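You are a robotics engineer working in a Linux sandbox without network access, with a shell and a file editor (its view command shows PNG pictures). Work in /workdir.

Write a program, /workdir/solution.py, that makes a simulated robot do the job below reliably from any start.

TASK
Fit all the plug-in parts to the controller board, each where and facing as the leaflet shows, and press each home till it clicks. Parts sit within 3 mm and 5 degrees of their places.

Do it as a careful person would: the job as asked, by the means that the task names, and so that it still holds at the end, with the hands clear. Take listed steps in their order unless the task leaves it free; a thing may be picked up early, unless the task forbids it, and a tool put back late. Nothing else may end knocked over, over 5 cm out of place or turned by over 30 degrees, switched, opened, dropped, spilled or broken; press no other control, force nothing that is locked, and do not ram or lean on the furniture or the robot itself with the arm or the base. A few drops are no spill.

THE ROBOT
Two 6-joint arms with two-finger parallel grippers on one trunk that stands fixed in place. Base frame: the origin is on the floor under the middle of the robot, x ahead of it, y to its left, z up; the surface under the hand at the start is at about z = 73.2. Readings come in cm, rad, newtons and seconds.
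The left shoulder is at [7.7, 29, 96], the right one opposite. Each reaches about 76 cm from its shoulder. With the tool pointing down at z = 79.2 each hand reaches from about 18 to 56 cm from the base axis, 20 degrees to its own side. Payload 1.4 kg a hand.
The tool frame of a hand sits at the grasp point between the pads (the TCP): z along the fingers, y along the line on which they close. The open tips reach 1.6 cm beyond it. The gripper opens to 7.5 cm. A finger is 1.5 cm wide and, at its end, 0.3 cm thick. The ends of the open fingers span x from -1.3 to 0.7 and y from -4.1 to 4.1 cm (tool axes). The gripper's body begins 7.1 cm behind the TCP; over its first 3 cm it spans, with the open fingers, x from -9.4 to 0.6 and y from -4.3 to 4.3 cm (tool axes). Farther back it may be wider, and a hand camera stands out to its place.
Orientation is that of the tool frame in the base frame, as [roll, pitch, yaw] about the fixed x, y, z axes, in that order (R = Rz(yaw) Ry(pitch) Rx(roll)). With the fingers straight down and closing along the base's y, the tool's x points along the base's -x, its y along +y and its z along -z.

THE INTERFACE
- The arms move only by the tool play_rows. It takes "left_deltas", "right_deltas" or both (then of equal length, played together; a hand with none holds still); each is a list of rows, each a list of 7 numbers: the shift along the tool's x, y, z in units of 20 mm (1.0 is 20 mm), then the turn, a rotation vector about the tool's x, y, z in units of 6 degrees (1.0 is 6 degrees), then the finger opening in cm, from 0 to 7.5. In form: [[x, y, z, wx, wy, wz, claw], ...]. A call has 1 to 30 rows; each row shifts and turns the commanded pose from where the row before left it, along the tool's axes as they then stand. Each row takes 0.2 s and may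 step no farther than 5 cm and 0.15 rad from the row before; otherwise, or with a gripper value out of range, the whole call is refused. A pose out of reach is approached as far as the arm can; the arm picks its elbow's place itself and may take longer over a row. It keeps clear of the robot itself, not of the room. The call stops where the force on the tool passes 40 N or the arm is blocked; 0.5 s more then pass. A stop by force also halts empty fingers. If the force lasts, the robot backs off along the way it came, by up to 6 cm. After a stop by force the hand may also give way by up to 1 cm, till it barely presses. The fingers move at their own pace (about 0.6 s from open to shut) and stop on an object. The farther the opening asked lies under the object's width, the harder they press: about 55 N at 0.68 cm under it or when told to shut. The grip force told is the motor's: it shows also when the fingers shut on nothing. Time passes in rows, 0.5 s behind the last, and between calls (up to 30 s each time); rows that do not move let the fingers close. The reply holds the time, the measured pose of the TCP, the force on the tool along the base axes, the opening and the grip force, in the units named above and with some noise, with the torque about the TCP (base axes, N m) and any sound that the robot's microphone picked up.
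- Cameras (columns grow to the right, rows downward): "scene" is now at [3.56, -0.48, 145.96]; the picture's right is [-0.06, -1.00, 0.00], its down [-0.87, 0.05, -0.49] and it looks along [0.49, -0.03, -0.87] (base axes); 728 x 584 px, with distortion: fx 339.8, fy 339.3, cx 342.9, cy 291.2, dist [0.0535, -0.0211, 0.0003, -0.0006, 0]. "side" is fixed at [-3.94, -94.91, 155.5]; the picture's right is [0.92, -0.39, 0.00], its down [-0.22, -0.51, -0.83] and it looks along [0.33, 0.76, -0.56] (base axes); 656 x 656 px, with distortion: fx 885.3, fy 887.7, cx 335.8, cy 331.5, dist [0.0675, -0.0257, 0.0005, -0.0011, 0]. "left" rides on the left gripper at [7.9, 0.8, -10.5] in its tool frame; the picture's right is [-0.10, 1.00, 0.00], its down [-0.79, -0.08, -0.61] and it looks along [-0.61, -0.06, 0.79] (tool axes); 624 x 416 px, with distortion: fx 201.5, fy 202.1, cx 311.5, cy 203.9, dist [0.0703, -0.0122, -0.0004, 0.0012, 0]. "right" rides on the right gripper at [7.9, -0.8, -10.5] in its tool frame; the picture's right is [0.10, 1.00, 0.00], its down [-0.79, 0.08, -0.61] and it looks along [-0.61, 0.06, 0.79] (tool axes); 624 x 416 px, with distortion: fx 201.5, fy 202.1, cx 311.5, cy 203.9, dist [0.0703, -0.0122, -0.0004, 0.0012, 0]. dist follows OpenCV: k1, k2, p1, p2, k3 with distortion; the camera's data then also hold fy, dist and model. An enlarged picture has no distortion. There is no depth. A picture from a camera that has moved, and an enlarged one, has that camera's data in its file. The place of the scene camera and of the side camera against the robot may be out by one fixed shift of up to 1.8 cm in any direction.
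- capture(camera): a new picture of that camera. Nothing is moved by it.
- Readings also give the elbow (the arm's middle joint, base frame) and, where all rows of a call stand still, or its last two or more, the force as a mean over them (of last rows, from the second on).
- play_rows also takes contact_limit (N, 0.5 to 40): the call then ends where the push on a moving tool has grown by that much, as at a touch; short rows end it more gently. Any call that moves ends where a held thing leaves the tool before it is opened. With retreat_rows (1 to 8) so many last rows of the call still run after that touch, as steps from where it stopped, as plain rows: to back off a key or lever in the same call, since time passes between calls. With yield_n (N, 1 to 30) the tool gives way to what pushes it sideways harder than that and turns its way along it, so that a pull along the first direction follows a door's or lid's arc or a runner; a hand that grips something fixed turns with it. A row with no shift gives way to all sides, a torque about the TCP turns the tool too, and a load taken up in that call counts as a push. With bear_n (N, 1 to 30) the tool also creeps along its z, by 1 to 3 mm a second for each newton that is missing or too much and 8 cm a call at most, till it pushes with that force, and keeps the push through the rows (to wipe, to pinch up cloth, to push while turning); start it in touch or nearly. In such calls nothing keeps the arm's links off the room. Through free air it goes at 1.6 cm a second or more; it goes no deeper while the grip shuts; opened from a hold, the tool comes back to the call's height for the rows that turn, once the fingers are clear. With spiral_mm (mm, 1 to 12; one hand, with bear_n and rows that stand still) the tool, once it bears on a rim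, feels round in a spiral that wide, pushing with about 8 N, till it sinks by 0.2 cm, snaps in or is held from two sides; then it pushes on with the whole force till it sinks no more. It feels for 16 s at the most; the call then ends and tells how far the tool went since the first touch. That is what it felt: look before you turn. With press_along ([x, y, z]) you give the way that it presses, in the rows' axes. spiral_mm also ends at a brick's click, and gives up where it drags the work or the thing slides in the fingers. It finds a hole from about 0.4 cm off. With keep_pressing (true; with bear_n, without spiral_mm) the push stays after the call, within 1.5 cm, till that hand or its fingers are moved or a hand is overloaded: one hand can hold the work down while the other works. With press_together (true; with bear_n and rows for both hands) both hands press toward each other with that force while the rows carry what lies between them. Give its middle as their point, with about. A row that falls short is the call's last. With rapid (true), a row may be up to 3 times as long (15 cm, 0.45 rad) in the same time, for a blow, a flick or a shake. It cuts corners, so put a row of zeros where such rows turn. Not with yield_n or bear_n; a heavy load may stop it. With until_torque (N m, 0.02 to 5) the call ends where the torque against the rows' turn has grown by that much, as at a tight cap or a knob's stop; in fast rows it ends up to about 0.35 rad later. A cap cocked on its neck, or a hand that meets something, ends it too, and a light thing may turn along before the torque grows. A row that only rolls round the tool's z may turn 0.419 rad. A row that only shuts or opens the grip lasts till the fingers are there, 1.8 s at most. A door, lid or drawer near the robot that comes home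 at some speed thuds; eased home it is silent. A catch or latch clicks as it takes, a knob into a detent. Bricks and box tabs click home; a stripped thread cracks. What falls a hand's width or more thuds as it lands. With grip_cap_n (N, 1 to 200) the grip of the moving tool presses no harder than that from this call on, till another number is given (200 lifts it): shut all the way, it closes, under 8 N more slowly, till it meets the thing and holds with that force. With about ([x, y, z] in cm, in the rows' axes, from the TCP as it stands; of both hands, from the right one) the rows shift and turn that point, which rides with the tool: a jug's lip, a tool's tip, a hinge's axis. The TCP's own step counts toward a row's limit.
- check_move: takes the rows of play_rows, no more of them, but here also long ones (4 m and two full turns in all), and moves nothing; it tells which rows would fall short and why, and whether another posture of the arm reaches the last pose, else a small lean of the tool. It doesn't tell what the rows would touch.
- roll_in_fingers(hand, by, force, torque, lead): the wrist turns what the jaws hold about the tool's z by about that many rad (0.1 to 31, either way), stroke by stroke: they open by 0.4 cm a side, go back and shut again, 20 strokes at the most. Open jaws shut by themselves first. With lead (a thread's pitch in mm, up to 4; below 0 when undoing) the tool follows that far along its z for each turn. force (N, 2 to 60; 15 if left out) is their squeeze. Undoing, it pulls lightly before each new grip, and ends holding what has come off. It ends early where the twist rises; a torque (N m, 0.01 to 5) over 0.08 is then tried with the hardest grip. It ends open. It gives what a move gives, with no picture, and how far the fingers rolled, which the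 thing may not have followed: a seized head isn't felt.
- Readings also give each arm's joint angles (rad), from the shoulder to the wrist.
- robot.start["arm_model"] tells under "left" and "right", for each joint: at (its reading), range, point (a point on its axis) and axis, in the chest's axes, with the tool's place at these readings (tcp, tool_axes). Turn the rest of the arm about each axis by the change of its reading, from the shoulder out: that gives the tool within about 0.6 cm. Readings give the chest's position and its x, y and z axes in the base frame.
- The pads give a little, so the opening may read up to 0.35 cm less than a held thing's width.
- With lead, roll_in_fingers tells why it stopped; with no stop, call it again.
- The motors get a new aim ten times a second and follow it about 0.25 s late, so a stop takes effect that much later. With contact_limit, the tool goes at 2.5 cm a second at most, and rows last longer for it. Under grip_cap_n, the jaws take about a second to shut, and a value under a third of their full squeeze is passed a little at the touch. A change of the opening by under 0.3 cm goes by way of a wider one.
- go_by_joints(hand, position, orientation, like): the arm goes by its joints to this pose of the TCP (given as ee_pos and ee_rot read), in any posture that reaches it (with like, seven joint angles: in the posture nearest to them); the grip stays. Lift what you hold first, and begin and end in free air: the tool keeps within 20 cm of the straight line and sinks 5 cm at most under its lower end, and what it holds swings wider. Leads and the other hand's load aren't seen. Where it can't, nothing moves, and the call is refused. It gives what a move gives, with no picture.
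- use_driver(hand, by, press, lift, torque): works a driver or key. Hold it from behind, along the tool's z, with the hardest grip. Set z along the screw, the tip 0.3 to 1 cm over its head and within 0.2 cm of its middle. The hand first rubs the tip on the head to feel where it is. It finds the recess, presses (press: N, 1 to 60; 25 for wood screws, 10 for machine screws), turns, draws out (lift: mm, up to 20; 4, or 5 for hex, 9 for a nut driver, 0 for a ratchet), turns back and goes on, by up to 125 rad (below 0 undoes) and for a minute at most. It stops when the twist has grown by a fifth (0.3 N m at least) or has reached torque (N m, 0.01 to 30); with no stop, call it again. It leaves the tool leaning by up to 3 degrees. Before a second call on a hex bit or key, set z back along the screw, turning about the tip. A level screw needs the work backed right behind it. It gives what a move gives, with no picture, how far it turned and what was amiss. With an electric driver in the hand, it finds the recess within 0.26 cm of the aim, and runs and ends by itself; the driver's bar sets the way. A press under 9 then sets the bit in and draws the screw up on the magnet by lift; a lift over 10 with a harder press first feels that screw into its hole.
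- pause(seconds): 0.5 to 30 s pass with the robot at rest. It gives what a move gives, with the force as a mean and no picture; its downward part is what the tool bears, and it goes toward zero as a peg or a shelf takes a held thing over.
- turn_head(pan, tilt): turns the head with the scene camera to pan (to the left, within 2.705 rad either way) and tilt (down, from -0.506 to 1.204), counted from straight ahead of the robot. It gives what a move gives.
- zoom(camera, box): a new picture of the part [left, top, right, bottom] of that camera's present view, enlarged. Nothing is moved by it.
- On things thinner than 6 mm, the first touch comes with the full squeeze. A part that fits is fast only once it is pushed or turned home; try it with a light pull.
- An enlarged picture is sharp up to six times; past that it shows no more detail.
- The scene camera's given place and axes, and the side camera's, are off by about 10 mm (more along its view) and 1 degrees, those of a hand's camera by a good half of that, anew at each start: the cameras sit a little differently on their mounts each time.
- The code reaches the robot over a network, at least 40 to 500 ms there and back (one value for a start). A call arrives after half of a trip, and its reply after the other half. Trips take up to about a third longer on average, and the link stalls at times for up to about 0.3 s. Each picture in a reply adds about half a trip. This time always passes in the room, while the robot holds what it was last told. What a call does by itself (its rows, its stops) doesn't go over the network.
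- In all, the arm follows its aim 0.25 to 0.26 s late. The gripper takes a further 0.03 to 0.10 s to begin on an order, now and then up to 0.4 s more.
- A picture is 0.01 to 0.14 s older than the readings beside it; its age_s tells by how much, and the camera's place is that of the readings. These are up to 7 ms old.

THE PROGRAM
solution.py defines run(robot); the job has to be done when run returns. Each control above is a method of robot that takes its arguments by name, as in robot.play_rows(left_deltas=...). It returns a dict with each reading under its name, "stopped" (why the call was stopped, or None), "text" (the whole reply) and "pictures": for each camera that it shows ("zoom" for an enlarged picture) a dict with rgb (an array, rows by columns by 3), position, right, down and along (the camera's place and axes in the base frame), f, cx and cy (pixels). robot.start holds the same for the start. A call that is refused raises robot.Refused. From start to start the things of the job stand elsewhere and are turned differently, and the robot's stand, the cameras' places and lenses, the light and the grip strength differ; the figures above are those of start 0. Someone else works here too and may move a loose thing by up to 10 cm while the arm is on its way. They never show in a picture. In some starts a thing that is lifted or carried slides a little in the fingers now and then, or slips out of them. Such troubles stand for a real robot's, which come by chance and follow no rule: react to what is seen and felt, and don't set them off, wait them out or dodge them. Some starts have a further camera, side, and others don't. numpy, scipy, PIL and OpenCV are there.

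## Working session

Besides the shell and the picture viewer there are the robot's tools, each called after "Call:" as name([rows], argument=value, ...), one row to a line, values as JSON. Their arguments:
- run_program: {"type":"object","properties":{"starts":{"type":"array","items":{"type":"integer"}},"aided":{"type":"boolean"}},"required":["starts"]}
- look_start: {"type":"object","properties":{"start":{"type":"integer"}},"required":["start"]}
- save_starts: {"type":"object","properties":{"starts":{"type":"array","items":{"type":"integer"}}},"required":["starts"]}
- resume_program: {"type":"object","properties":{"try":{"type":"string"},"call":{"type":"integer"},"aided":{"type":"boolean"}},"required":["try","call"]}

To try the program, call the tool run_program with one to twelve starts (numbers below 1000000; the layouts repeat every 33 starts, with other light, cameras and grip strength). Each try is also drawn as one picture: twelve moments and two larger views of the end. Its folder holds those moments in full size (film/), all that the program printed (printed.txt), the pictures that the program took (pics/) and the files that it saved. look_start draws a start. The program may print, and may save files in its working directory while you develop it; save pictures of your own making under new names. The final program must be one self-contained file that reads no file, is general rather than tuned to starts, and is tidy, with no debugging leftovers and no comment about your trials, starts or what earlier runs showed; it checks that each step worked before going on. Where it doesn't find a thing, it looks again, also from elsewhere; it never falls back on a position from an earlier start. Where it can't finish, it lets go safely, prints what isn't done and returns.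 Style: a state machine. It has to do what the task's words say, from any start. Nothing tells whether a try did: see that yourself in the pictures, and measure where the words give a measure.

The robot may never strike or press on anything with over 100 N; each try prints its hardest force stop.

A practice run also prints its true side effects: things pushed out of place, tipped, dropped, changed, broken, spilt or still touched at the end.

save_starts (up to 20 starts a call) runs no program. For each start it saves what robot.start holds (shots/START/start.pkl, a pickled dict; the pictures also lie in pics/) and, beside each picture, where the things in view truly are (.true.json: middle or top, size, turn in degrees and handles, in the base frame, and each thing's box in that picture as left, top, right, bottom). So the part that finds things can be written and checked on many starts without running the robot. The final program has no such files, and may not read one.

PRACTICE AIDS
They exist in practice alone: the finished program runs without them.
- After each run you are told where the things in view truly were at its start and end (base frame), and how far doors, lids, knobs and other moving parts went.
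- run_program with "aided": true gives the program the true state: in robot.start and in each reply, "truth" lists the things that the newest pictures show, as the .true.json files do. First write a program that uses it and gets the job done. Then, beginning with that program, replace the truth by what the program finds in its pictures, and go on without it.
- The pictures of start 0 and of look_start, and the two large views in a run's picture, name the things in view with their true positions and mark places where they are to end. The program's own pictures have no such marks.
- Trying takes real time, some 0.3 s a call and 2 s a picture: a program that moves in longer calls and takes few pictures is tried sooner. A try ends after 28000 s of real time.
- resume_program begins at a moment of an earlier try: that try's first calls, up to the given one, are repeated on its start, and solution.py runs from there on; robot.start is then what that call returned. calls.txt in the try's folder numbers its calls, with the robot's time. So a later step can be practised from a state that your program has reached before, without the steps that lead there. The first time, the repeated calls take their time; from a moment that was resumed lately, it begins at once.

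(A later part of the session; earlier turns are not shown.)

```bash
cd /workdir && cat src/vision.py
```

```text
from geom import *

# ---------------------------------------------------------------- box models and their fit to pictures

# Material: colour (RGB) of an upper face in ordinary light, darkest and brightest share of it that is to be expected.
MATERIALS = {
    "blue": ((32, 66, 142), 0.3, 1.6), "purple": ((82, 44, 130), 0.3, 1.6),
    "red": ((190, 50, 46), 0.28, 1.4), "yellow": ((214, 175, 45), 0.3, 1.35),
    "orange": ((222, 123, 50), 0.3, 1.35), "green": ((60, 148, 80), 0.26, 1.5),
    "grey": ((146, 149, 159), 0.3, 1.4), "white": ((205, 205, 206), 0.3, 1.4),
    "black": ((44, 44, 48), 0.2, 1.9), "gold": ((105, 90, 48), 0.25, 2.0),
    "silver": ((160, 160, 164), 0.3, 1.7), "pcb": ((42, 110, 65), 0.35, 1.6),
    "steel": ((84, 92, 103), 0.35, 1.6), "pink": ((189, 137, 151), 0.35, 1.3),
}
MATERIAL_INDEX = {name: i for i, name in enumerate(MATERIALS)}
COLOURS = np.array([m[0] for m in MATERIALS.values()], np.float32)
SHADES = np.array([m[1:] for m in MATERIALS.values()], np.float32)
GLOSSY = np.ptp(COLOURS, axis=1) > 75
GREY = np.full(3, 1 / 3, np.float32)
CORNERS = np.array([(i, j, k) for i in (0, 1) for j in (0, 1) for k in (0, 1)], float)


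def tint_misfit(rgb, colour, shade, sheen=0.38, glare=False):
    """How far colours are from what a colour can look like in shade, with some sheen or in a lamp's glare; 1 is doubtful."""
    level, own_level = rgb @ GREY, colour @ GREY + 1e-3
    tint, own_tint = rgb - level[..., None], colour - own_level[..., None]
    plain = level / own_level + 0.02
    lit = np.where(glare, np.minimum(plain, 1), plain)
    by_tint = dot(tint, own_tint) / (dot(own_tint, own_tint) + 1e-3)
    rest = tint - np.clip(by_tint, (1 - sheen) * lit, 1.2 * plain)[..., None] * own_tint
    off_level = np.log(lit / np.clip(lit, shade[..., 0], shade[..., 1])) / 0.25 + np.minimum(plain - lit, 0.5)
    return np.sqrt(dot(rest, rest) / (0.13 * level + 5.0) ** 2 + off_level ** 2)


def colour_misfit(rgb, material):
    return tint_misfit(rgb, COLOURS[material], SHADES[material], glare=GLOSSY[material])


class Picture:
    """An undistorted picture with its camera's told pose T."""

    def __init__(self, rgb, f, cx, cy, T):
        self.rgb, self.f, self.c, self.T = rgb, f, np.array([cx, cy], float), T
        self.size = np.array(rgb.shape[1::-1])
        self.blockers = []
        self.balance(1.0)

    def balance(self, gains):
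        self.image = cv2.GaussianBlur(self.rgb * np.float32(gains), (0, 0), 0.7)
        self.backdrop = None

    @classmethod
    def of(cls, p):
        axes = Rotation.from_matrix(np.column_stack([p["right"], p["down"], p["along"]])).as_matrix()
        return cls(np.ascontiguousarray(p["rgb"]), p["f"], p["cx"], p["cy"], pose(axes, p["position"]))

    def project(self, P):
        return self.c + self.f * P[..., :2] / np.maximum(P[..., 2:], 0.5)

    def rays(self, uv):
        return np.concatenate([(uv - self.c) / self.f, np.ones(uv.shape[:-1] + (1,))], -1)

    def inside(self, uv, margin=0.0):
        return np.all((uv >= margin) & (uv <= self.size - 1 - margin), axis=-1)

    def sample(self, uv):
        flat = uv.reshape(len(uv), -1, 2).astype(np.float32)
        got = cv2.remap(self.image, flat, None, cv2.INTER_LINEAR, borderMode=cv2.BORDER_REPLICATE)
        return got.reshape(uv.shape[:-1] + (3,))

    def hidden(self, P):
        """Which points (camera frame) lie behind one of the blockers."""
        out = np.zeros(len(P), bool)
        for blocker, C in self.blockers:
            out |= blocker.depths(C, P / P[:, 2:]) < P[:, 2] - 0.06
        return out


class Model:
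    """A rigid thing of boxes: (x0, x1, y0, y1, z0, z1, material[, weight of its edges])."""

    def __init__(self, boxes):
        self.boxes = boxes
        spans = np.array([b[:6] for b in boxes], float).reshape(-1, 3, 2)
        self.lo, self.hi = spans.min(2), spans.max(2)
        self.material = np.array([MATERIAL_INDEX[b[6]] for b in boxes])
        self.weight = np.array([b[7] if len(b) > 7 else 1.0 for b in boxes])
        self.low, self.high = self.lo.min(0), self.hi.max(0)
        self.centre = (self.low + self.high) / 2
        self.radius = np.linalg.norm(self.high - self.low) / 2
        self.corners = (self.lo[:, None] + CORNERS * (self.hi - self.lo)[:, None]).reshape(-1, 3)
        self.outline = self.low + CORNERS * (self.high - self.low)
        self.sampled = {}

    def cast(self, C, rays):
        """Depth, box and face (0..5) that each camera ray meets first; C is the model's pose in the camera."""
        if len(rays) > 8000:
            return tuple(map(np.concatenate, zip(self.cast(C, rays[:8000]), self.cast(C, rays[8000:]))))
        origin = inv(C)[:3, 3].astype(np.float32)
        d = (rays @ C[:3, :3]).astype(np.float32)
        step = 1 / np.where(np.abs(d) < 1e-7, np.float32(1e-7), d)
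        lo, hi = self.lo.astype(np.float32) - origin, self.hi.astype(np.float32) - origin
        near, far, entries = None, None, []
        for k in range(3):
            a, b = step[:, k, None] * lo[:, k], step[:, k, None] * hi[:, k]
            entries.append(np.minimum(a, b))
            near = entries[k] if k == 0 else np.maximum(near, entries[k])
            far = np.maximum(a, b) if k == 0 else np.minimum(far, np.maximum(a, b))
        near = np.where((near < far) & (near > 0), near, np.inf)
        box = near.argmin(1)
        rows = np.arange(len(d))
        depth = near[rows, box]
        axis = np.argmax([e[rows, box] for e in entries], axis=0)
        return depth, np.where(np.isfinite(depth), box, -1), 2 * axis + (d[rows, axis] < 0)

    def depths(self, C, rays):
        return self.cast(C, rays)[0]

    def edge_points(self, spacing):
        """Points along all box edges: box, place in the box (0..1 each way) and the edge's axis."""
        key = round(2 * math.log2(spacing))
        if key not in self.sampled:
            box, place, axis = [], [], []
            for i in np.flatnonzero(self.weight > 0):
                for a in range(3):
                    n = int((self.hi[i, a] - self.lo[i, a]) / 2 ** (key / 2) + 0.3)
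                    if n:
                        p = np.repeat(CORNERS[CORNERS[:, a] == 0], n, axis=0)
                        p[:, a] = np.tile((np.arange(n) + 0.75) / (n + 0.5), 4)
                        box.append(np.full(4 * n, i))
                        place.append(p)
                        axis.append(np.full(4 * n, a))
            self.sampled[key] = tuple(np.concatenate(x) for x in (box, place, axis))
        return self.sampled[key]

    def points(self, box, place):
        return self.lo[box] + place * (self.hi[box] - self.lo[box])


class Edges:
    """The points of a model's edges that a picture should show, with the materials on their two sides."""

    def __init__(self, model, picture, C, pixels=5.0):
        distance = max(apply(C, model.centre)[2], 5.0)
        box, place, axis = model.edge_points(pixels * distance / picture.f)
        P = model.points(box, place)
        eye = inv(C)[:3, 3]
        facing = np.where(place == 0, eye < P, np.where(place == 1, eye > P, False)).any(1)
        Q = apply(C, P)
        keep = facing & (Q[:, 2] > 3) & picture.inside(picture.project(Q), 4)
        keep[keep] = ~picture.hidden(Q[keep])
        box, axis, P, Q = box[keep], axis[keep], P[keep], Q[keep]
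        uv = picture.project(Q)
        normal = edge_normals(picture, C, Q, axis)
        (da, ba, fa), (db, bb, fb) = (model.cast(C, picture.rays(uv + s * normal * 0.0015 * picture.f / distance))
                                      for s in (-1, 1))
        ma, mb = np.where(ba >= 0, model.material[ba], -1), np.where(bb >= 0, model.material[bb], -1)
        seen = np.abs(np.minimum(da, db) - Q[:, 2]) < 0.025
        seen &= (ma != mb) | (fa != fb)
        seen &= np.abs((C[:3, :3].T[axis] * Q).sum(1)) < 0.97 * np.linalg.norm(Q, axis=1)
        self.axis, self.P = axis[seen], P[seen]
        self.sides = np.column_stack([ma, mb])[seen]
        self.weight = model.weight[box[seen]] * np.where(ma == mb, 0.5, 1.0)[seen]

    def search(self, picture, C, reach):
        """Where each point's edge lies in the picture: pixels, normals and how clear the find is (0..1)."""
        Q = apply(C, self.P)
        uv, normal = picture.project(Q), edge_normals(picture, C, Q, self.axis)
        n = int(math.ceil(reach)) + 1
        steps = np.arange(-n - 2, n + 3, dtype=np.float32)
        line = uv[:, None] + steps[:, None] * normal[:, None]
        along = 1.2 * normal[:, None, ::-1] * (1, -1)
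        rgb = (picture.sample(line) + picture.sample(line + along) + picture.sample(line - along)) / 3
        slope = np.linalg.norm(rgb[:, 3:-1] - rgb[:, 1:-3], axis=2)
        score = slope / (slope + 0.1 * rgb[:, 2:-2].mean(2) + 8.0)
        for side, colours in enumerate((rgb[:, :-4], rgb[:, 4:])):
            material = self.sides[:, side, None]
            fits = 1 / (1 + (colour_misfit(colours, np.maximum(material, 0)) / 1.5) ** 2)
            score *= np.where(material >= 0, 0.1 + 0.9 * fits, 0.8)
        expected = COLOURS[self.sides[:, 1]] - COLOURS[self.sides[:, 0]]
        known = (self.sides >= 0).all(1) & (self.sides[:, 0] != self.sides[:, 1])
        against = np.einsum("ksc,kc->ks", rgb[:, 3:-1] - rgb[:, 1:-3], expected) < 0
        score = np.where(known[:, None] & against, 0.4 * score, score)[:, 1:-1]
        peak = (slope[:, 1:-1] >= slope[:, :-2]) & (slope[:, 1:-1] > slope[:, 2:])
        offsets = steps[3:-3]
        best = np.argmax(score * peak * np.exp(-0.7 * (offsets / reach) ** 2), axis=1)
        rows = np.arange(len(uv))
        a, b, c = (slope[rows, best + k] for k in range(3))
        shift = offsets[best] + np.clip(0.5 * (a - c) / np.minimum(a - 2 * b + c, -1e-6), -0.5, 0.5)
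        return uv + shift[:, None] * normal, normal, (score * peak)[rows, best]


def edge_normals(picture, C, Q, axis):
    t = picture.project(Q + 0.01 * C[:3, :3].T[axis]) - picture.project(Q)
    t /= np.linalg.norm(t, axis=1, keepdims=True) + 1e-12
    return t[:, ::-1] * (1, -1)


def edge_system(picture, Q, found, normal, pivot):
    """Pixel misses along the normals, and their change with a turn about the pivot and a shift (camera axes)."""
    miss = ((found - picture.project(Q)) * normal).sum(1)
    g = np.column_stack([normal, -(normal * Q[:, :2]).sum(1) / Q[:, 2]]) * (picture.f / Q[:, 2:])
    return miss, np.hstack([np.cross(Q - pivot, g), g])


class Fit:
    """A fitted pose T, its information matrix (turn about the model's centre, shift) and the share of edges met."""

    def __init__(self, T, information, support, count):
        self.T, self.information, self.support, self.count = T, information, support, count


def fit(model, views, T, reaches=(8, 5, 3, 2, 2), prior=None, pixels=5.0):
    """Fit the pose T of a model to views: (picture, its camera's pose). prior is (pose, information matrix)."""
    views = [(picture, inv(camera)) for picture, camera in views]
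    H, support, count, edges, placed = np.zeros((6, 6)), 0.0, 0, None, None
    for reach in reaches:
        if placed is None or angle_between(placed, T) > 0.04 or np.linalg.norm(placed[:3, 3] - T[:3, 3]) > 0.25:
            edges, placed = [Edges(model, picture, V @ T, pixels) for picture, V in views], T
        used = [(picture, V, e, e.search(picture, V @ T, reach)) for (picture, V), e in zip(views, edges) if len(e.P)]
        count = sum(len(e.P) for e in edges)
        if count < 8:
            return Fit(T, np.zeros((6, 6)), 0.0, count)
        for scale in (reach * 0.6, reach * 0.35, reach * 0.25):
            centre = apply(T, model.centre)
            H, b, met, total = np.zeros((6, 6)), np.zeros(6), 0.0, 0.0
            for picture, V, e, (found, normal, clear) in used:
                miss, J = edge_system(picture, apply(V @ T, e.P), found, normal, apply(V, centre))
                J = np.hstack([J[:, :3] @ V[:3, :3], J[:, 3:] @ V[:3, :3]])
                w = e.weight * clear / (1 + (miss / max(scale, 0.6)) ** 2) ** 2
                H += J.T @ (J * w[:, None]) * 0.5
                b += J.T @ (miss * w) * 0.5
                met += np.sum(e.weight * np.minimum(clear / 0.3, 1) / (1 + (miss / 1.2) ** 4))
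                total += e.weight.sum()
            support = met / total
            A = H + np.diag([3.0, 3.0, 3.0, 1.0, 1.0, 1.0])
            if prior is not None:
                A = A + prior[1]
                b = b + prior[1] @ pose_error(prior[0], T, model.centre)
            step = np.linalg.solve(A, b)
            T = shifted(turned(T, step[:3], centre), step[3:])
    return Fit(T, H, support, count)


def pose_error(goal, T, point):
    """The turn about a point of T's own and the shift of that point that take T to the goal."""
    return np.concatenate([rotvec(goal[:3, :3] @ T[:3, :3].T), apply(goal, point) - apply(T, point)])


def information(turn, shift):
    return np.diag(1 / np.concatenate([np.broadcast_to(turn, 3), np.broadcast_to(shift, 3)]) ** 2)


def best_shift(model, picture, C, radius, pixels=5.0):
    """C turned about the camera so that the model's edges meet the picture's best, within radius pixels."""
    e = Edges(model, picture, C, pixels)
    if len(e.P) < 8:
        return C
    Q = apply(C, e.P)
    uv, normal = picture.project(Q), edge_normals(picture, C, Q, e.axis)
    shrink = 2 if radius > 12 else 1
    lo = np.maximum(uv.min(0) - radius - 6, 0).astype(int)
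    hi = np.minimum(uv.max(0) + radius + 7, picture.size).astype(int)
    image = cv2.GaussianBlur(picture.image[lo[1]:hi[1], lo[0]:hi[0]], (0, 0), 0.5 * shrink)[::shrink, ::shrink]
    gx, gy = (cv2.Sobel(image, cv2.CV_32F, 1 - k, k) / 4 for k in (0, 1))
    floor = 0.12 * image.mean(2) + 10
    r = int(radius / shrink)
    pad = r + 3
    maps = []
    for k in range(8):
        g = np.linalg.norm(gx * math.cos(k * math.pi / 8) + gy * math.sin(k * math.pi / 8), axis=2)
        full = np.sqrt((gx ** 2 + gy ** 2).sum(2)) + 1e-3
        maps.append(np.pad(cv2.blur(g / (g + floor) * (g / full) ** 3, (2, 2)), pad))
    likely = {m: np.pad(0.15 + 0.85 / (1 + (colour_misfit(image, m) / 1.5) ** 2), pad)
              for m in np.unique(e.sides[e.sides >= 0])}
    total = np.zeros((2 * r + 1, 2 * r + 1), np.float32)
    direction = np.round(np.arctan2(normal[:, 1], normal[:, 0]) / (math.pi / 8)).astype(int) % 8

    def window(a, p):
        x, y = np.round((p - lo) / shrink).astype(int) + 3
        return a[y:y + 2 * r + 1, x:x + 2 * r + 1]

    for i in np.linspace(0, len(uv) - 1, min(len(uv), 700)).astype(int):
        s = e.weight[i] * window(maps[direction[i]], uv[i])
        for side, sign in enumerate((-1, 1)):
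            if e.sides[i, side] >= 0:
                s = s * window(likely[e.sides[i, side]], uv[i] + 2.5 * sign * normal[i])
        total += s
    y, x = np.unravel_index(np.argmax(total), total.shape)
    middle = uv.mean(0)
    a, b = (unit(picture.rays(p)) for p in (middle, middle + shrink * np.array([x - r, y - r])))
    return turned(C, np.cross(a, b), np.zeros(3))


def find_near(model, picture, C, radius, turns=(0.0,), prior=None, pixels=5.0):
    """The best fit around a roughly known pose C in the camera, tried at several turns about the line of sight."""
    best = None
    for angle in turns:
        centre = apply(C, model.centre)
        start = best_shift(model, picture, turned(C, angle * unit(centre), centre), radius, pixels)
        first = min(12.0, max(3.0, 0.06 * model.radius * picture.f / centre[2]))
        got = fit(model, [(picture, np.eye(4))], start, (first, 0.7 * first, 0.5 * first, 2.5, 2, 2),
                  None if prior is None else (start, prior), pixels)
        if best is None or got.support > best.support:
            best = got
    return best
```

```bash
cd /workdir && ls src tmp | head -100 && wc -l src/*.py && cat mkdev.sh
```

```text
src:
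__pycache__
arms.py
dev.py
devlib.py
devs.py
exp2.py
explib.py
finder.py
geom.py
job.py
moves.py
plan.py
scene.py
things.py
vision.py

tmp:
a.jpg
b.jpg
base.txt
board.pkl
board2.pkl
body.pkl
built.py
c.jpg
c1.py
cases.py
ck.py
ck2.py
d1.py
d2.py
d3.py
d4.py
d5.py
d6.py
d7.py
d8.py
d9.py
e1.py
e10.py
e11.py
e12.py
e2.py
e3.py
e4.py
e40.py
e41.py
e5.py
e50.py
e51.py
e52.py
e53.py
e54.py
e6.py
e7.py
e8.py
e9.py
ed.py
f5.py
f6.py
f7.py
f8.py
ff.py
found0.pkl
found1.pkl
found10.pkl
found11.pkl
found13.pkl
found17.pkl
found2.pkl
found27.pkl
found3.pkl
found4.pkl
found5.pkl
found6.pkl
found7.pkl
found8.pkl
found9.pkl
g1.py
h1.py
h2.py
h3.py
h4.py
h5.py
h6.py
h7.py
k1.pkl
l2.py
lag.py
m.jpg
m1.jpg
m2.jpg
mem.log
mem.txt
mv.py
mv2.py
o1
o1.txt
o2
   359 src/arms.py
   110 src/dev.py
    59 src/devlib.py
    18 src/devs.py
    55 src/exp2.py
    46 src/explib.py
   289 src/finder.py
   172 src/geom.py
   610 src/job.py
   342 src/moves.py
   451 src/plan.py
   189 src/scene.py
   248 src/things.py
   306 src/vision.py
  3254 total
#!/bin/sh
# usage: mkdev.sh "args of dev.main"
cat > /workdir/solution.py <<EOT
import sys
sys.path.insert(0,'/workdir/src')
import dev
def run(robot):
    dev.main(robot,$1)
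EOT
```

```bash
cd /workdir && cat src/job.py
```

```text
from moves import *

# ---------------------------------------------------------------- the job's states

class Job:
    """Each state does one step, checks it and gives the next state."""

    # The most tries at one step, twists at a stuck part, and setbacks without a fresh choice between them.
    TRIES, STROKES, SETBACKS = 24, 70, 4

    def __init__(self, robot):
        self.robot = robot
        self.arms = [Arm(robot, hand) for hand in SIDE]
        self.arms[0].partner, self.arms[1].partner = self.arms[::-1]
        self.loose = [Part(KINDS[name]) for _, name, _ in STEPS]
        self.fitted, self.given_up = {}, set()
        self.tries = [0] * len(STEPS)
        self.bench = self.calibration = self.board_model = self.head_view = None
        self.part = self.due = self.planner = self.plan = self.hold = self.seen = self.gains = self.q = self.way = None
        self.step = self.presses = self.setbacks = 0

    def run(self):
        """Go through the states. A step that is refused, or whose sums don't work out, is a setback like any other."""
        state = self.begin
        while state is not None:
            try:
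                state = state()
            except (Trouble, self.robot.Refused, ValueError, IndexError, cv2.error) as trouble:
                print("Setback:", trouble)
                self.setbacks += 1
                state = self.recover if self.setbacks < self.SETBACKS else self.finish if self.setbacks == self.SETBACKS else None
        for k, (name, kind, _) in enumerate(STEPS):
            if k not in self.fitted:
                print("Not done: the %s (%s)." % (kind, name))

    # ------------------------------------------------------------ helpers

    def others(self, part):
        return [p for p in self.loose + list(self.fitted.values()) if p is not part and p.T is not None]

    def seats(self, step):
        seat = self.bench.board.T @ pose(None, STEPS[step][2])
        return [seat, seat @ pose(rz(math.pi))][:1 + KINDS[STEPS[step][1]].reversible]

    def step_of(self, part):
        """The first open step for a part's kind."""
        return next(k for k, step in enumerate(STEPS) if step[1] == part.kind.name and k not in self.fitted)

    def planner_for(self, part, due, without=None):
        others = [p for p in self.others(part) if p is not without]
        return Planner(self.arms, self.bench, part, others, self.seats(self.step_of(part)), due)

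    def travel(self, arm, goal, **options):
        held = self.hold if self.hold is not None and self.hold.arm is arm else None
        relief = self.bench.relief.with_things(self.others(self.hold and self.hold.part))
        if held:
            options["load"] = held.load
        travel(arm, relief, self.bench.table, goal, pace=1.2 if held else 1.8, **options)

    def parked(self, arm):
        return np.abs(arm.joints - PARK).max() < 0.2

    def park(self, arm):
        if not self.parked(arm):
            self.travel(arm, forward(arm.hand, PARK), rest=0)
        if arm.adrift and self.parked(arm):
            arm.jump(PARK)

    def over_board(self, part, margin):
        P = apply(inv(self.bench.board.T) @ part.T, part.model.points(*part.model.edge_points(0.5)[:2]))
        return bool(np.all(np.abs(P[:, :2]) < BOARD.hi[0, :2] + margin, axis=1).any())

    def stuck(self, part):
        """Whether a part reaches both over and under the board."""
        heights = apply(part.T, part.model.corners)[:, 2] - self.bench.board.T[2, 3]
        return self.over_board(part, 0.1) and heights.min() < -0.5 and heights.max() > 0

    def rested(self, part, T):
        """A pose as a hand sees it, brought to the height of what the part lies on."""
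        corners = apply(T, part.model.corners)
        gap, height = (corners[:, 2] - self.bench.relief.at(corners)).min(), corners[:, 2].min() - self.bench.table
        if abs(gap) > 0.55:
            in_the_open = self.bench.relief.at(corners, 0.3).max() < self.bench.table + 0.1
            gap = height if in_the_open else min(height, 0)
        return shifted(T, -UP * gap)

    def check_hold(self):
        hold, model = self.hold, self.part.model
        if not hold.see(hold.arm.look(apply(hold.T, model.centre), zoom_for(model, 15))):
            raise Trouble("the %s isn't in the fingers as it should be" % self.part.kind.name)

    def survey(self):
        """Take the head camera's enlarged picture of the bench and find the board in it."""
        for pan, tilt in ((0.0, 1.05), (0.0, 0.95), (0.25, 1.1), (-0.25, 1.1)):
            self.robot.turn_head(pan=pan, tilt=tilt)
            lens, tiles = self.robot.start["pictures"]["scene"], []
            half = np.array(lens["rgb"].shape[1::-1]) / SURVEY_F / 2
            for middle in itertools.product((-0.6, -0.19, 0.22, 0.63), (-0.135, 0.2)):
                frame = np.concatenate([middle - half, middle + half]) * lens["f"] + [lens["cx"], lens["cy"]] * 2
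                tiles.append(Picture.of(self.robot.zoom(camera="scene", box=frame.round().astype(int).tolist())["pictures"]["zoom"]))
            picture = stitch(tiles)
            board = find_board(picture) if self.head_view is None else self.board_again(picture)
            if board.support > 0.4:
                if self.head_view is None:
                    self.gains = white_gains(picture, board.T)
                picture.balance(self.gains)
                self.head_view = picture, board.T
                return True
        return False

    def board_again(self, picture):
        earlier, C = self.head_view
        return find_near(self.board_model, picture, inv(picture.T) @ earlier.T @ C, 12, prior=information(0.01, 0.5), pixels=4.0)

    # ------------------------------------------------------------ getting ready

    def begin(self):
        for arm in self.arms:
            arm.jump(PARK)
        if not self.survey():
            print("The board is not to be seen.")
            return self.finish
        picture, C = self.head_view
        T = picture.T @ C
        board = pose(rz(math.atan2(T[1, 0], T[0, 0])), (*T[:2, 3], TABLE_GUESS + BOARD_HEIGHT))
        self.bench, self.board_model = Bench(picture, board @ inv(C), board), BOARD
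        self.calibration = Calibration(self.arms, board)
        return self.calibrate

    def calibrate(self):
        """Learn each arm's errors from views of the board."""
        for arm in self.arms:
            good, gains = 0, []
            for k, view in enumerate(views_of(arm, self.bench.relief, self.bench.board.T[:3, 3], 27)):
                self.travel(arm, view, rest=2)
                picture = arm.look(None, 2.4)
                if k == 0:
                    arm.find_fingers([picture])
                    arm.add_fingers(picture)
                turns = (0,) if good > 1 else (0, -0.06, 0.06, -0.12, 0.12)
                got = find_near(BOARD, picture, inv(arm.camera()) @ self.calibration.board, 30 if good > 1 else 90, turns)
                if got.support > 0.5:
                    self.calibration.add(arm, picture, got)
                    gains.append(white_gains(picture, got.T))
                    good += 1
                if good == 4:
                    break
            arm.gains = np.median([g for g in gains if g is not None] or [1.0], axis=0)
            self.park(arm)
        self.calibration.fix_board()
        picture, C = self.head_view
        self.bench = Bench(picture, self.calibration.board @ inv(C), self.calibration.board)
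        return self.find_parts

    def look_around(self):
        for arm in self.arms:
            self.park(arm)
        self.survey()
        return self.find_parts

    def find_parts(self):
        """Keep the loose parts that still lie where they were, and search for the others."""
        picture, C = self.head_view
        sweep = Sweep(picture, self.bench.board.T @ inv(C), self.bench, list(self.fitted.values()), 85.0)
        for part in self.loose:
            if part.T is not None and not sweep.confirm(part):
                part.T = None
        missing = [part for part in self.loose if part.T is None]
        sweep.find(missing)
        for part in missing:
            part.T = part.T if part.T is None else self.rested(part, part.T)
        return self.choose

    def search(self):
        """Look over the bench from close by for a part that the head's camera hasn't found."""
        self.tries[self.step] += 2
        part = next(p for p in self.loose if p.kind.name == STEPS[self.step][1])
        board, table = self.bench.board.T, self.bench.table
        places = [np.array([x, y, table]) for x, y in grid((26, board[1, 3] - 40), (63, board[1, 3] + 41), 18).reshape(-1, 2)]
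        last = part.misses[-1][0] if part.misses else self.bench.foams[0].middle if self.bench.foams else board[:3, 3]
        while places:
            place = places.pop(int(np.argmin([np.linalg.norm(p - last) for p in places])))
            arm = self.arms[int(place[1] < 0)]
            for view in views_of(arm, self.bench.relief, place, 24)[:1]:
                self.park(arm.partner)
                self.travel(arm, view, claw=7.5, rest=2)
                sweep = Sweep(arm.look(place, 2.4), arm.camera(), self.bench, self.others(part), 26.0)
                if not sweep.find([part]) and part.score > Sweep.SURE:
                    part.T = self.rested(part, part.T)
                    return self.choose
                part.T = None
        part.patience += 2
        return self.look_around

    # ------------------------------------------------------------ choosing

    def choose(self):
        """First clear the board of loose parts, then take the leaflet's next step."""
        open_steps = [k for k in range(len(STEPS)) if k not in self.fitted and k not in self.given_up]
        if not open_steps:
            return self.finish
        self.step, self.setbacks = open_steps[0], 0
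        kind = STEPS[self.step][1]
        if self.tries[self.step] >= self.TRIES:
            self.given_up.add(self.step)
            return self.choose
        placed = [part for part in self.loose if part.T is not None]
        in_the_way = [part for part in placed if self.over_board(part, 0.5) and part.moves < 6]
        if in_the_way:
            self.part, self.due = max(in_the_way, key=lambda p: p.middle[2] - 9 * self.stuck(p) - 3 * p.moves), False
            self.part.moves += 1
            return self.approach
        parts = [part for part in placed if part.kind.name == kind]
        if not parts:
            return self.search
        self.part, self.due = min(parts, key=lambda p: self.planner_for(p, True).pick_up().cost), True
        return self.approach

    def plan_pick(self, ready=None):
        """The plan for the chosen part, liking the arm that is ready; if there is none, one for the part in its way."""
        def bias(arm, grasps):
            tools, costs = self.part.T @ grasps.G, 0.0
            if self.stuck(self.part):
                off_centre = np.linalg.norm(apply(self.part.T, grasps.contact)[:, :2] - self.part.middle[:2], axis=1)
                costs = 8 * (1 + tools[:, 2, 2]) + 2 * off_centre + 2 * grasps.cost + 3 * (np.abs(arm.solve(tools)[:, 5]) > 1.6)
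            views = tools[:, :3] @ np.append(CAMERA_PLACE - (0, 0, BACK_OFF), 1) - self.part.middle
            for eye in self.part.missed_from(self.part.middle):
                costs = costs + 5 * np.maximum(views @ unit(eye - self.part.middle) / np.linalg.norm(views, axis=1), 0) ** 12
            return costs + 1.5 * (ready is not None) * ((arm is not ready) | ~alike(tools, back(arm.tool, -BACK_OFF)))

        self.planner = self.planner_for(self.part, self.due)
        plan = self.planner.pick_up(bias)
        if plan.cost < np.inf:
            return plan
        near = [p for p in self.others(self.part) if p in self.loose and p.moves < 6]
        for blocker in sorted(near, key=lambda p: np.linalg.norm(p.middle - self.part.middle) - p.model.radius):
            if self.planner_for(self.part, self.due, blocker).pick_up().cost < np.inf:
                planner = self.planner_for(blocker, False)
                plan = planner.pick_up()
                if plan.cost < np.inf:
                    self.part, self.due, self.planner = blocker, False, planner
                    blocker.moves += 1
                    return plan
        return self.planner.free_up()

    # ------------------------------------------------------------ picking up

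    def approach(self):
        """Bring a hand before the part and look at it from there, till the grasp suits what is seen."""
        self.plan = self.plan_pick()
        for _ in range(4):
            if self.plan.cost == np.inf:
                self.part.misses.append((self.part.middle, self.part.middle + UP))
                self.part.T = None
                raise Trouble("no way to pick up the " + self.part.kind.name)
            part, arm, grasp = self.part, self.plan.arm, self.plan.grasp
            self.park(arm.partner)
            self.travel(arm, back(part.T @ grasp.G[0], BACK_OFF), claw=min(grasp.width[0] + 2.0, 7.5), rest=2)
            self.seen = locate(arm, part, self.bench, self.others(part))
            if self.seen is None:
                part.misses.append((part.middle, arm.camera()[:3, 3]))
                part.T = self.plan = None
                raise Trouble("the %s isn't where it was" % part.kind.name)
            height = apply(self.rested(part, self.seen), part.model.centre)[2]
            self.seen = at_height(arm.camera(), self.seen, part.model.centre, height, 0.5)
            drift = (apply(self.seen, part.model.centre) - part.middle) * (1, 1, 0)
            unmoved = np.linalg.norm(drift) < 1.0 and angle_between(self.seen, part.T) < 0.3
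            part.T = self.rested(part, shifted(self.seen, -drift * unmoved))
            self.plan = self.plan_pick(arm)
            if self.part is part and self.plan.arm is arm and alike(part.T @ self.plan.grasp.G, back(arm.tool, -BACK_OFF))[0]:
                return self.shove if self.plan.action == "shove" else self.straddle
        raise Trouble("no steady view of the " + self.part.kind.name)

    def shove(self):
        """Push the part into the open with the fingertips. The next approach sees where it has got to."""
        part, arm, grasp = self.part, self.plan.arm, self.plan.grasp
        tool, way = self.seen @ grasp.G[0], (self.plan.T - part.T)[:3, 3]
        point = apply(inv(grasp.G[0]), grasp.contact[0])
        self.come_down(shifted(tool, 0.8 * UP), 0.15, grasp.width[0])
        land(arm, pose(None, point), tool @ pose(None, point), 1.0)
        start = apply(arm.tool, point)
        arm.slide(way + 0.5 * unit(way), point, 2 * unit(way) - 5 * UP)
        part.T = shifted(part.T, unit(way) * max((apply(arm.tool, point) - start) @ unit(way) - 0.5, 0))
        arm.push(arm.joints, apply(arm.tool, point), 0 * UP, 1)
        arm.reach(shifted(arm.tool, 3 * UP - unit(way)), pace=0.6, rest=0)
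        self.tries[self.step] += 1
< truncated lines 287-324 >
...tolerance in enumerate((0.3, 0.3, 0.4) if self.plan.action in ("put", "drop") else (0.14, 0.14, 0.2, 0.3, 0.4)):
            if attempt:
                self.come_down(shifted(self.seen @ grasp.G[0], 0.6 * UP), 0.3, arm.claw)
            land(arm, tips, self.seen @ grasp.G[0] @ tips, 1.0)
            drift = (apply(self.seen, centre) - part.middle) * (1, 1, 0)
            picture, V = arm.look(apply(self.seen, centre), zoom_for(part.model, 14)), inv(arm.camera())
            picture.blockers += [(thing.model, V @ shifted(thing.T, drift)) for thing in [self.bench.board] + self.others(part)]
            got = find_near(part.model, picture, V @ self.seen, 25, prior=information(0.03, 0.2))
            if got.support < 0.33:
                break
            seen, gap = arm.camera() @ got.T, lowest(arm.tool) - floor
            beside = abs((inv(seen @ grasp.G[0] @ tips) @ arm.tool @ tips)[1, 3]) < (arm.claw - grasp.width[0]) / 2
            if beside and gap > 0.7:
                raise Trouble("the fingers don't get down beside the " + part.kind.name)
            self.seen = at_height(arm.camera(), seen, centre, part.middle[2] + gap * (beside or gap < 0.3))
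            if beside and abs((inv(self.seen @ grasp.G[0] @ tips) @ arm.tool @ tips)[0, 3]) < tolerance:
                break
        arm.push(arm.joints, apply(arm.tool, tips[:3, 3]), -0.5 * UP, 0)
        return self.grasp

    def grasp(self):
        part, arm, grasp = self.part, self.plan.arm, self.plan.grasp
        arm.shut(LIGHT_GRIP if self.plan.action == "drop" and not self.over_board(part, 0.3) else part.kind.squeeze(grasp.width[0]))
        if not (arm.holds(grasp.width[0]) or self.plan.action == "drop" and arm.width > 0.05):
            raise Trouble("the fingers missed the " + part.kind.name)
        self.hold = Hold(arm, part, grasp, self.seen)
        return self.loosen if self.stuck(part) else self.lift

    def lift(self):
        hold, arm, board = self.hold, self.hold.arm, self.bench.board.T
        start = arm.tool
        if self.plan.action == "drop" and not hold.strokes and self.over_board(self.part, 0.3) and self.part.middle[2] < board[2, 3]:
            beyond = apply(inv(board), self.part.middle)[:2]
            k = int(np.argmax(np.abs(beyond) - BOARD.hi[0, :2]))
            arm.reach(shifted(start, 1.2 * np.sign(beyond[k]) * board[:3, k] + 0.3 * UP), pace=0.4)
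        arm.reach(shifted(arm.tool, 3.5 * UP), pace=0.6)
        if arm.tool[2, 3] > start[2, 3] + 1.2:
            return self.put_down if self.plan.action == "drop" else self.inspect
        if self.over_board(self.part, 0.5) and hold.strokes < self.STROKES:
            return self.loosen
        arm.push(arm.joints, hold.T[:3, 3], 0 * UP, 1)
        self.part.T, self.hold = hold.T, None
        raise Trouble("the %s doesn't come up" % self.part.kind.name)

    def loosen(self):
        """Walk a part that is stuck in the board out over its edge, twisting it to and fro under a push."""
        hold, arm, board = self.hold, self.hold.arm, self.bench.board.T
        size = np.linalg.norm(self.part.model.high[:2])
        way = WayOut(self.planner.relief, board, size)
        tool, contact = arm.tool, apply(inv(hold.G), hold.grasp.contact[0])
        start = here = apply(tool, contact)
        while hold.strokes < self.STROKES:
            q = arm.solve(shifted(turned(tool, UP * 0.33 * (-1) ** hold.strokes, start), (*(here - start)[:2], 0)))
            heading = board[:3, :3] @ way.heading(apply(inv(board), here))
            beyond = (np.abs(apply(inv(board), here)[:2]) - BOARD.hi[0, :2]).max()
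            arm.push(q, here, 7 * heading + 8 * UP if beyond > 0 else 12 * heading)
            hold.strokes += 1
            before, here = here, apply(arm.tool, contact)
            if arm.width < 0.6 * hold.width:
                self.part.T = self.hold = None
                raise Trouble("the fingers have slipped off the " + self.part.kind.name)
            if here[2] > start[2] + 0.7 or np.linalg.norm(here - before) > 1.8 or beyond > size + 0.3:
                break
        return self.lift

    def inspect(self):
        """See how the part lies in the fingers."""
        self.check_hold()
        return self.decide

    def decide(self):
        hold = self.hold
        self.plan = self.planner.carry_on(hold.arm, hold.present_grasp, hold.lay)
        if self.plan.cost == np.inf or self.tries[self.step] >= self.TRIES:
            raise Trouble("no way on with the " + self.part.kind.name)
        return {"fit": self.align, "put": self.put_down, "pass": self.meet}[self.plan.action]

    # ------------------------------------------------------------ putting down and passing on

    def put_down(self):
        hold, arm = self.hold, self.hold.arm
        tool = self.plan.T @ hold.G
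        self.travel(arm, shifted(tool, 2 * UP))
        if arm.width < 0.25 * hold.width:
            raise Trouble("the %s has slipped" % self.part.kind.name)
        arm.reach(shifted(tool, -0.3 * UP), pace=0.35)
        self.part.T = self.rested(self.part, hold.T)
        self.let_go(arm, self.opening())
        self.tries[self.step] += 0.5 * self.due
        return self.choose

    def opening(self):
        """How far the fingers may open with the held part where it is planned to go."""
        return opening_for(self.planner.relief, self.part.model, self.plan.T, self.hold.G, self.hold.width + 0.1)

    def let_go(self, arm, claw, way=None):
        way = -arm.tool[:3, 2] if way is None else way
        arm.play([arm.aim] * 4, np.linspace(arm.width + 0.35, claw, 4))
        self.hold = None
        arm.reach(shifted(arm.tool, 1.5 * way), pace=0.4, rest=0)
        arm.reach(shifted(arm.tool, (BACK_OFF - 1.5) * way))

    def meet(self):
        """Hold the part out and bring the other hand before it."""
        hold, giver, taker, taken = self.hold, self.plan.arm, self.plan.taker, self.plan.taken
        self.part.passes.append((self.plan.grasp.family[0], taken.family[0]))
        self.tries[self.step] += 0.3
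        self.travel(giver, self.plan.T @ hold.G)
        self.check_hold()
        self.seen = hold.T
        if not taker.allows([taker.solve(back(self.seen @ taken.G[0], distance)) for distance in (10, BACK_OFF, 2, -0.6)]):
            return self.meet_otherwise
        self.travel(taker, back(self.seen @ taken.G[0], BACK_OFF), claw=min(taken.width[0] + TAKER_SPARE, 7.5), rest=2)
        return self.take

    def meet_otherwise(self):
        self.park(self.plan.taker)
        return self.decide

    def take(self):
        """Close in on the part by sight and grip it. Its distance is seen least well, so a further try varies that."""
        hold, taker, taken, model = self.hold, self.plan.taker, self.plan.taken, self.part.model
        depth, claw = TIP - apply(inv(taken.G[0]), taken.contact[0])[2], taker.claw
        for farther in (0.08, 0.4, -0.25):
            for reach, distance in ((1.2, 2 * depth + 0.7), (0.4, 0.0)):
                picture = taker.look(apply(self.seen, model.centre), zoom_for(model, 17))
                got = passed_in(picture, inv(taker.camera()) @ self.seen, hold, reach)
                if got.support < 0.33:
                    break
                self.seen = taker.camera() @ shifted(got.T, farther * unit(apply(got.T, model.centre)))
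                taker.reach(back(self.seen @ taken.G[0], distance), 0.15, pace=0.5)
            miss = apply(taker.tool, (0, 0, TIP)) - apply(self.seen @ taken.G[0], (0, 0, TIP))
            self.way = way_apart(hold.arm, taker)
            if got.support >= 0.33 and np.linalg.norm(miss) < 0.45 and self.way is not None:
                taker.shut(self.part.kind.squeeze(taken.width[0]))
                if taker.holds(taken.width[0], 0.15):
                    return self.hand_over
                taker.grip(claw)
            taker.reach(back(self.seen @ taken.G[0], 3.0), pace=0.6)
            self.check_hold()
            if self.way is None:
                break
        return self.meet_otherwise

    def hand_over(self):
        hold, giver = self.hold, self.plan.arm
        passed = Hold(self.plan.taker, self.part, self.plan.taken, self.seen)
        passed.lay = hold.lay
        self.let_go(giver, hold.width + GIVER_SPARE + 0.1, self.way)
        self.hold = passed
        self.park(giver)
        if not self.parked(giver):
            raise Trouble("the hands don't get apart")
        return self.inspect

    # ------------------------------------------------------------ fitting

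    def sight(self, reach):
        """Look at the held part and the board together, and note the pose of the part's seat as this arm sees it."""
        hold, arm, model = self.hold, self.hold.arm, self.part.model
        picture = arm.look((apply(hold.T, model.centre) + 2 * self.plan.T[:3, 3]) / 3, zoom_for(model, 16))
        if not hold.see(picture):
            raise Trouble("the %s has slipped" % self.part.kind.name)
        C = inv(arm.camera()) @ self.seen @ inv(self.plan.T) @ self.bench.board.T
        got = board_in(self.board_model, picture, C, apply(inv(self.bench.board.T), self.plan.T[:3, 3]), reach)
        if got.support < 0.3:
            raise Trouble("the board is hidden")
        self.seen = arm.camera() @ got.T @ inv(self.bench.board.T) @ self.plan.T

    def align(self):
        hold, arm, kind = self.hold, self.hold.arm, self.part.kind
        self.seen, self.presses = self.plan.T, 0
        if kind.squeeze(hold.width) < FULL_GRIP:
            arm.shut(FULL_GRIP)
        above = self.seen @ pose(None, UP * (kind.depth + 1.8))
        for _ in range(2):
            self.travel(arm, above @ hold.G, rest=2)
            if np.linalg.norm((hold.T - above)[:3, 3]) < 1.7:
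                self.sight(0.8)
                return self.set_on
            if arm.reply["stopped"]:
                break
        raise Trouble("the hand doesn't get over the socket")

    def set_on(self):
        """Set the pins lightly on the socket, leaning against the misses so far, till the picture shows them in its mouth."""
        hold, arm, kind, drift = self.hold, self.hold.arm, self.part.kind, np.zeros(3)
        for _ in range(10):
            if angle_between(hold.G, self.plan.grasp.G[0]) > 0.2:
                self.tries[self.step] += 1
                return self.decide
            rim, arm.sounds = self.seen @ pose(None, UP * kind.depth), ""
            arm.reach(shifted(rim, 0.5 * UP - drift) @ hold.G, 0.35, pace=0.5)
            self.q = land(arm, inv(hold.G), shifted(rim, -drift), np.linalg.norm(kind.feet, axis=1).max())
            self.sight(0.4)
            rim = self.seen @ pose(None, UP * kind.depth)
            miss = (hold.T - rim)[:3, 3]
            if hold.touches(rim) > 0.35 or "snap" in arm.sounds:
                return self.press
            drift = 0.8 * drift + 0.35 * np.clip(miss, -0.25, 0.25) * (1, 1, 0) * (abs(miss[2]) < 0.2)
            arm.reach(shifted(arm.tool, 1.0 * UP), pace=0.6, rest=0)
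        raise Trouble("the %s doesn't find its socket" % kind.name)

    def press(self):
        """Press harder and harder till it clicks; the hardest only on a part that goes in."""
        hold, arm = self.hold, self.hold.arm
        start = arm.tool[2, 3]
        for force in (14, 19, 24, 29, 34, 38):
            overloaded = arm.reply["stopped"] and "blocked" not in arm.reply["stopped"]
            if "snap" in arm.sounds or overloaded or force > 25 + 2 * self.tries[self.step] and arm.tool[2, 3] > start - 0.25:
                break
            arm.push(self.q, hold.T[:3, 3], -force * UP)
        if "snap" in arm.sounds and not arm.reply["stopped"]:
            arm.push(self.q, hold.T[:3, 3], -19 * UP)
        arm.push(arm.joints, hold.T[:3, 3], -1 * UP, 1)
        if "snap" in arm.sounds:
            self.let_go(arm, self.opening())
            return self.verify
        hold.weigh(1 - 0.9 * hold.centred)
        self.tries[self.step] += 0.5
        self.presses += 1
        if self.presses > 2:
            raise Trouble("the %s doesn't click" % self.part.kind.name)
        arm.reach(shifted(arm.tool, 1.5 * UP), pace=0.6)
        self.sight(0.4)
        return self.set_on

    def verify(self):
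        """See that the part stays home, facing as it should, with the fingers off it."""
        part, arm, seat = self.part, self.plan.arm, inv(self.bench.board.T) @ self.plan.T
        picture = arm.look(self.seen[:3, 3], zoom_for(part.model, 19))
        C, fingers = inv(arm.camera()) @ self.seen, picture.blockers
        picture.blockers = fingers + [(part.model, C)]
        board = board_in(self.board_model, picture, C @ inv(seat), seat[:3, 3], 0.4).T
        picture.blockers = fingers + [(self.board_model, board)]
        got = find_near(part.model, picture, board @ seat, 8, prior=information(0.03, 0.15))
        got = turned_round(part.kind, picture, got.T) or got
        off = inv(board @ seat) @ got.T
        part.T = self.plan.T @ off
        if got.support < 0.33 or np.linalg.norm(apply(off, part.kind.feet) - part.kind.feet, axis=1).max() > 0.42:
            raise Trouble("the %s isn't home" % part.kind.name)
        part.T = self.plan.T
        self.loose.remove(part)
        self.fitted[self.step] = part
        self.board_model = board_with([STEPS[k] for k in self.fitted])
        print("Fitted the %s (%s)." % (part.kind.name, STEPS[self.step][0]))
        return self.choose

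    # ------------------------------------------------------------ trouble, and the end

    def recover(self):
        """Set down what is held, get the hands clear and look afresh."""
        if self.bench is None:
            return self.begin
        self.tries[self.step] += 1
        if self.plan is not None and self.plan.arm is not None:
            self.part.failed_grasps.append((self.plan.arm, self.plan.grasp.family[0]))
        if self.hold is not None and self.hold.arm.width < 0.05:
            self.hold = self.part.T = None
        for arm in self.arms:
            if not self.parked(arm) and (self.hold is None or self.hold.arm is not arm):
                arm.grip(min(max(arm.claw, arm.width + 0.7), 7.5))
                arm.reach(back(arm.tool, 3.5), pace=0.6)
                self.park(arm)
        if self.hold is not None:
            hold, arm = self.hold, self.hold.arm
            arm.reach(shifted(arm.tool, 2.5 * UP))
            self.plan = self.planner.set_down(arm, hold.present_grasp)
            if self.plan.cost < np.inf:
                self.put_down()
            else:
                self.let_go(arm, min(hold.width + 1.5, 7.5))
            self.part.T = None
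        self.plan = None
        return self.look_around

    def finish(self):
        """End with the hands empty and clear."""
        if self.hold is not None:
            self.let_go(self.hold.arm, min(self.hold.width + 1.5, 7.5))
        if self.bench is not None:
            for arm in self.arms:
                self.park(arm)


def run(robot):
    Job(robot).run()
```

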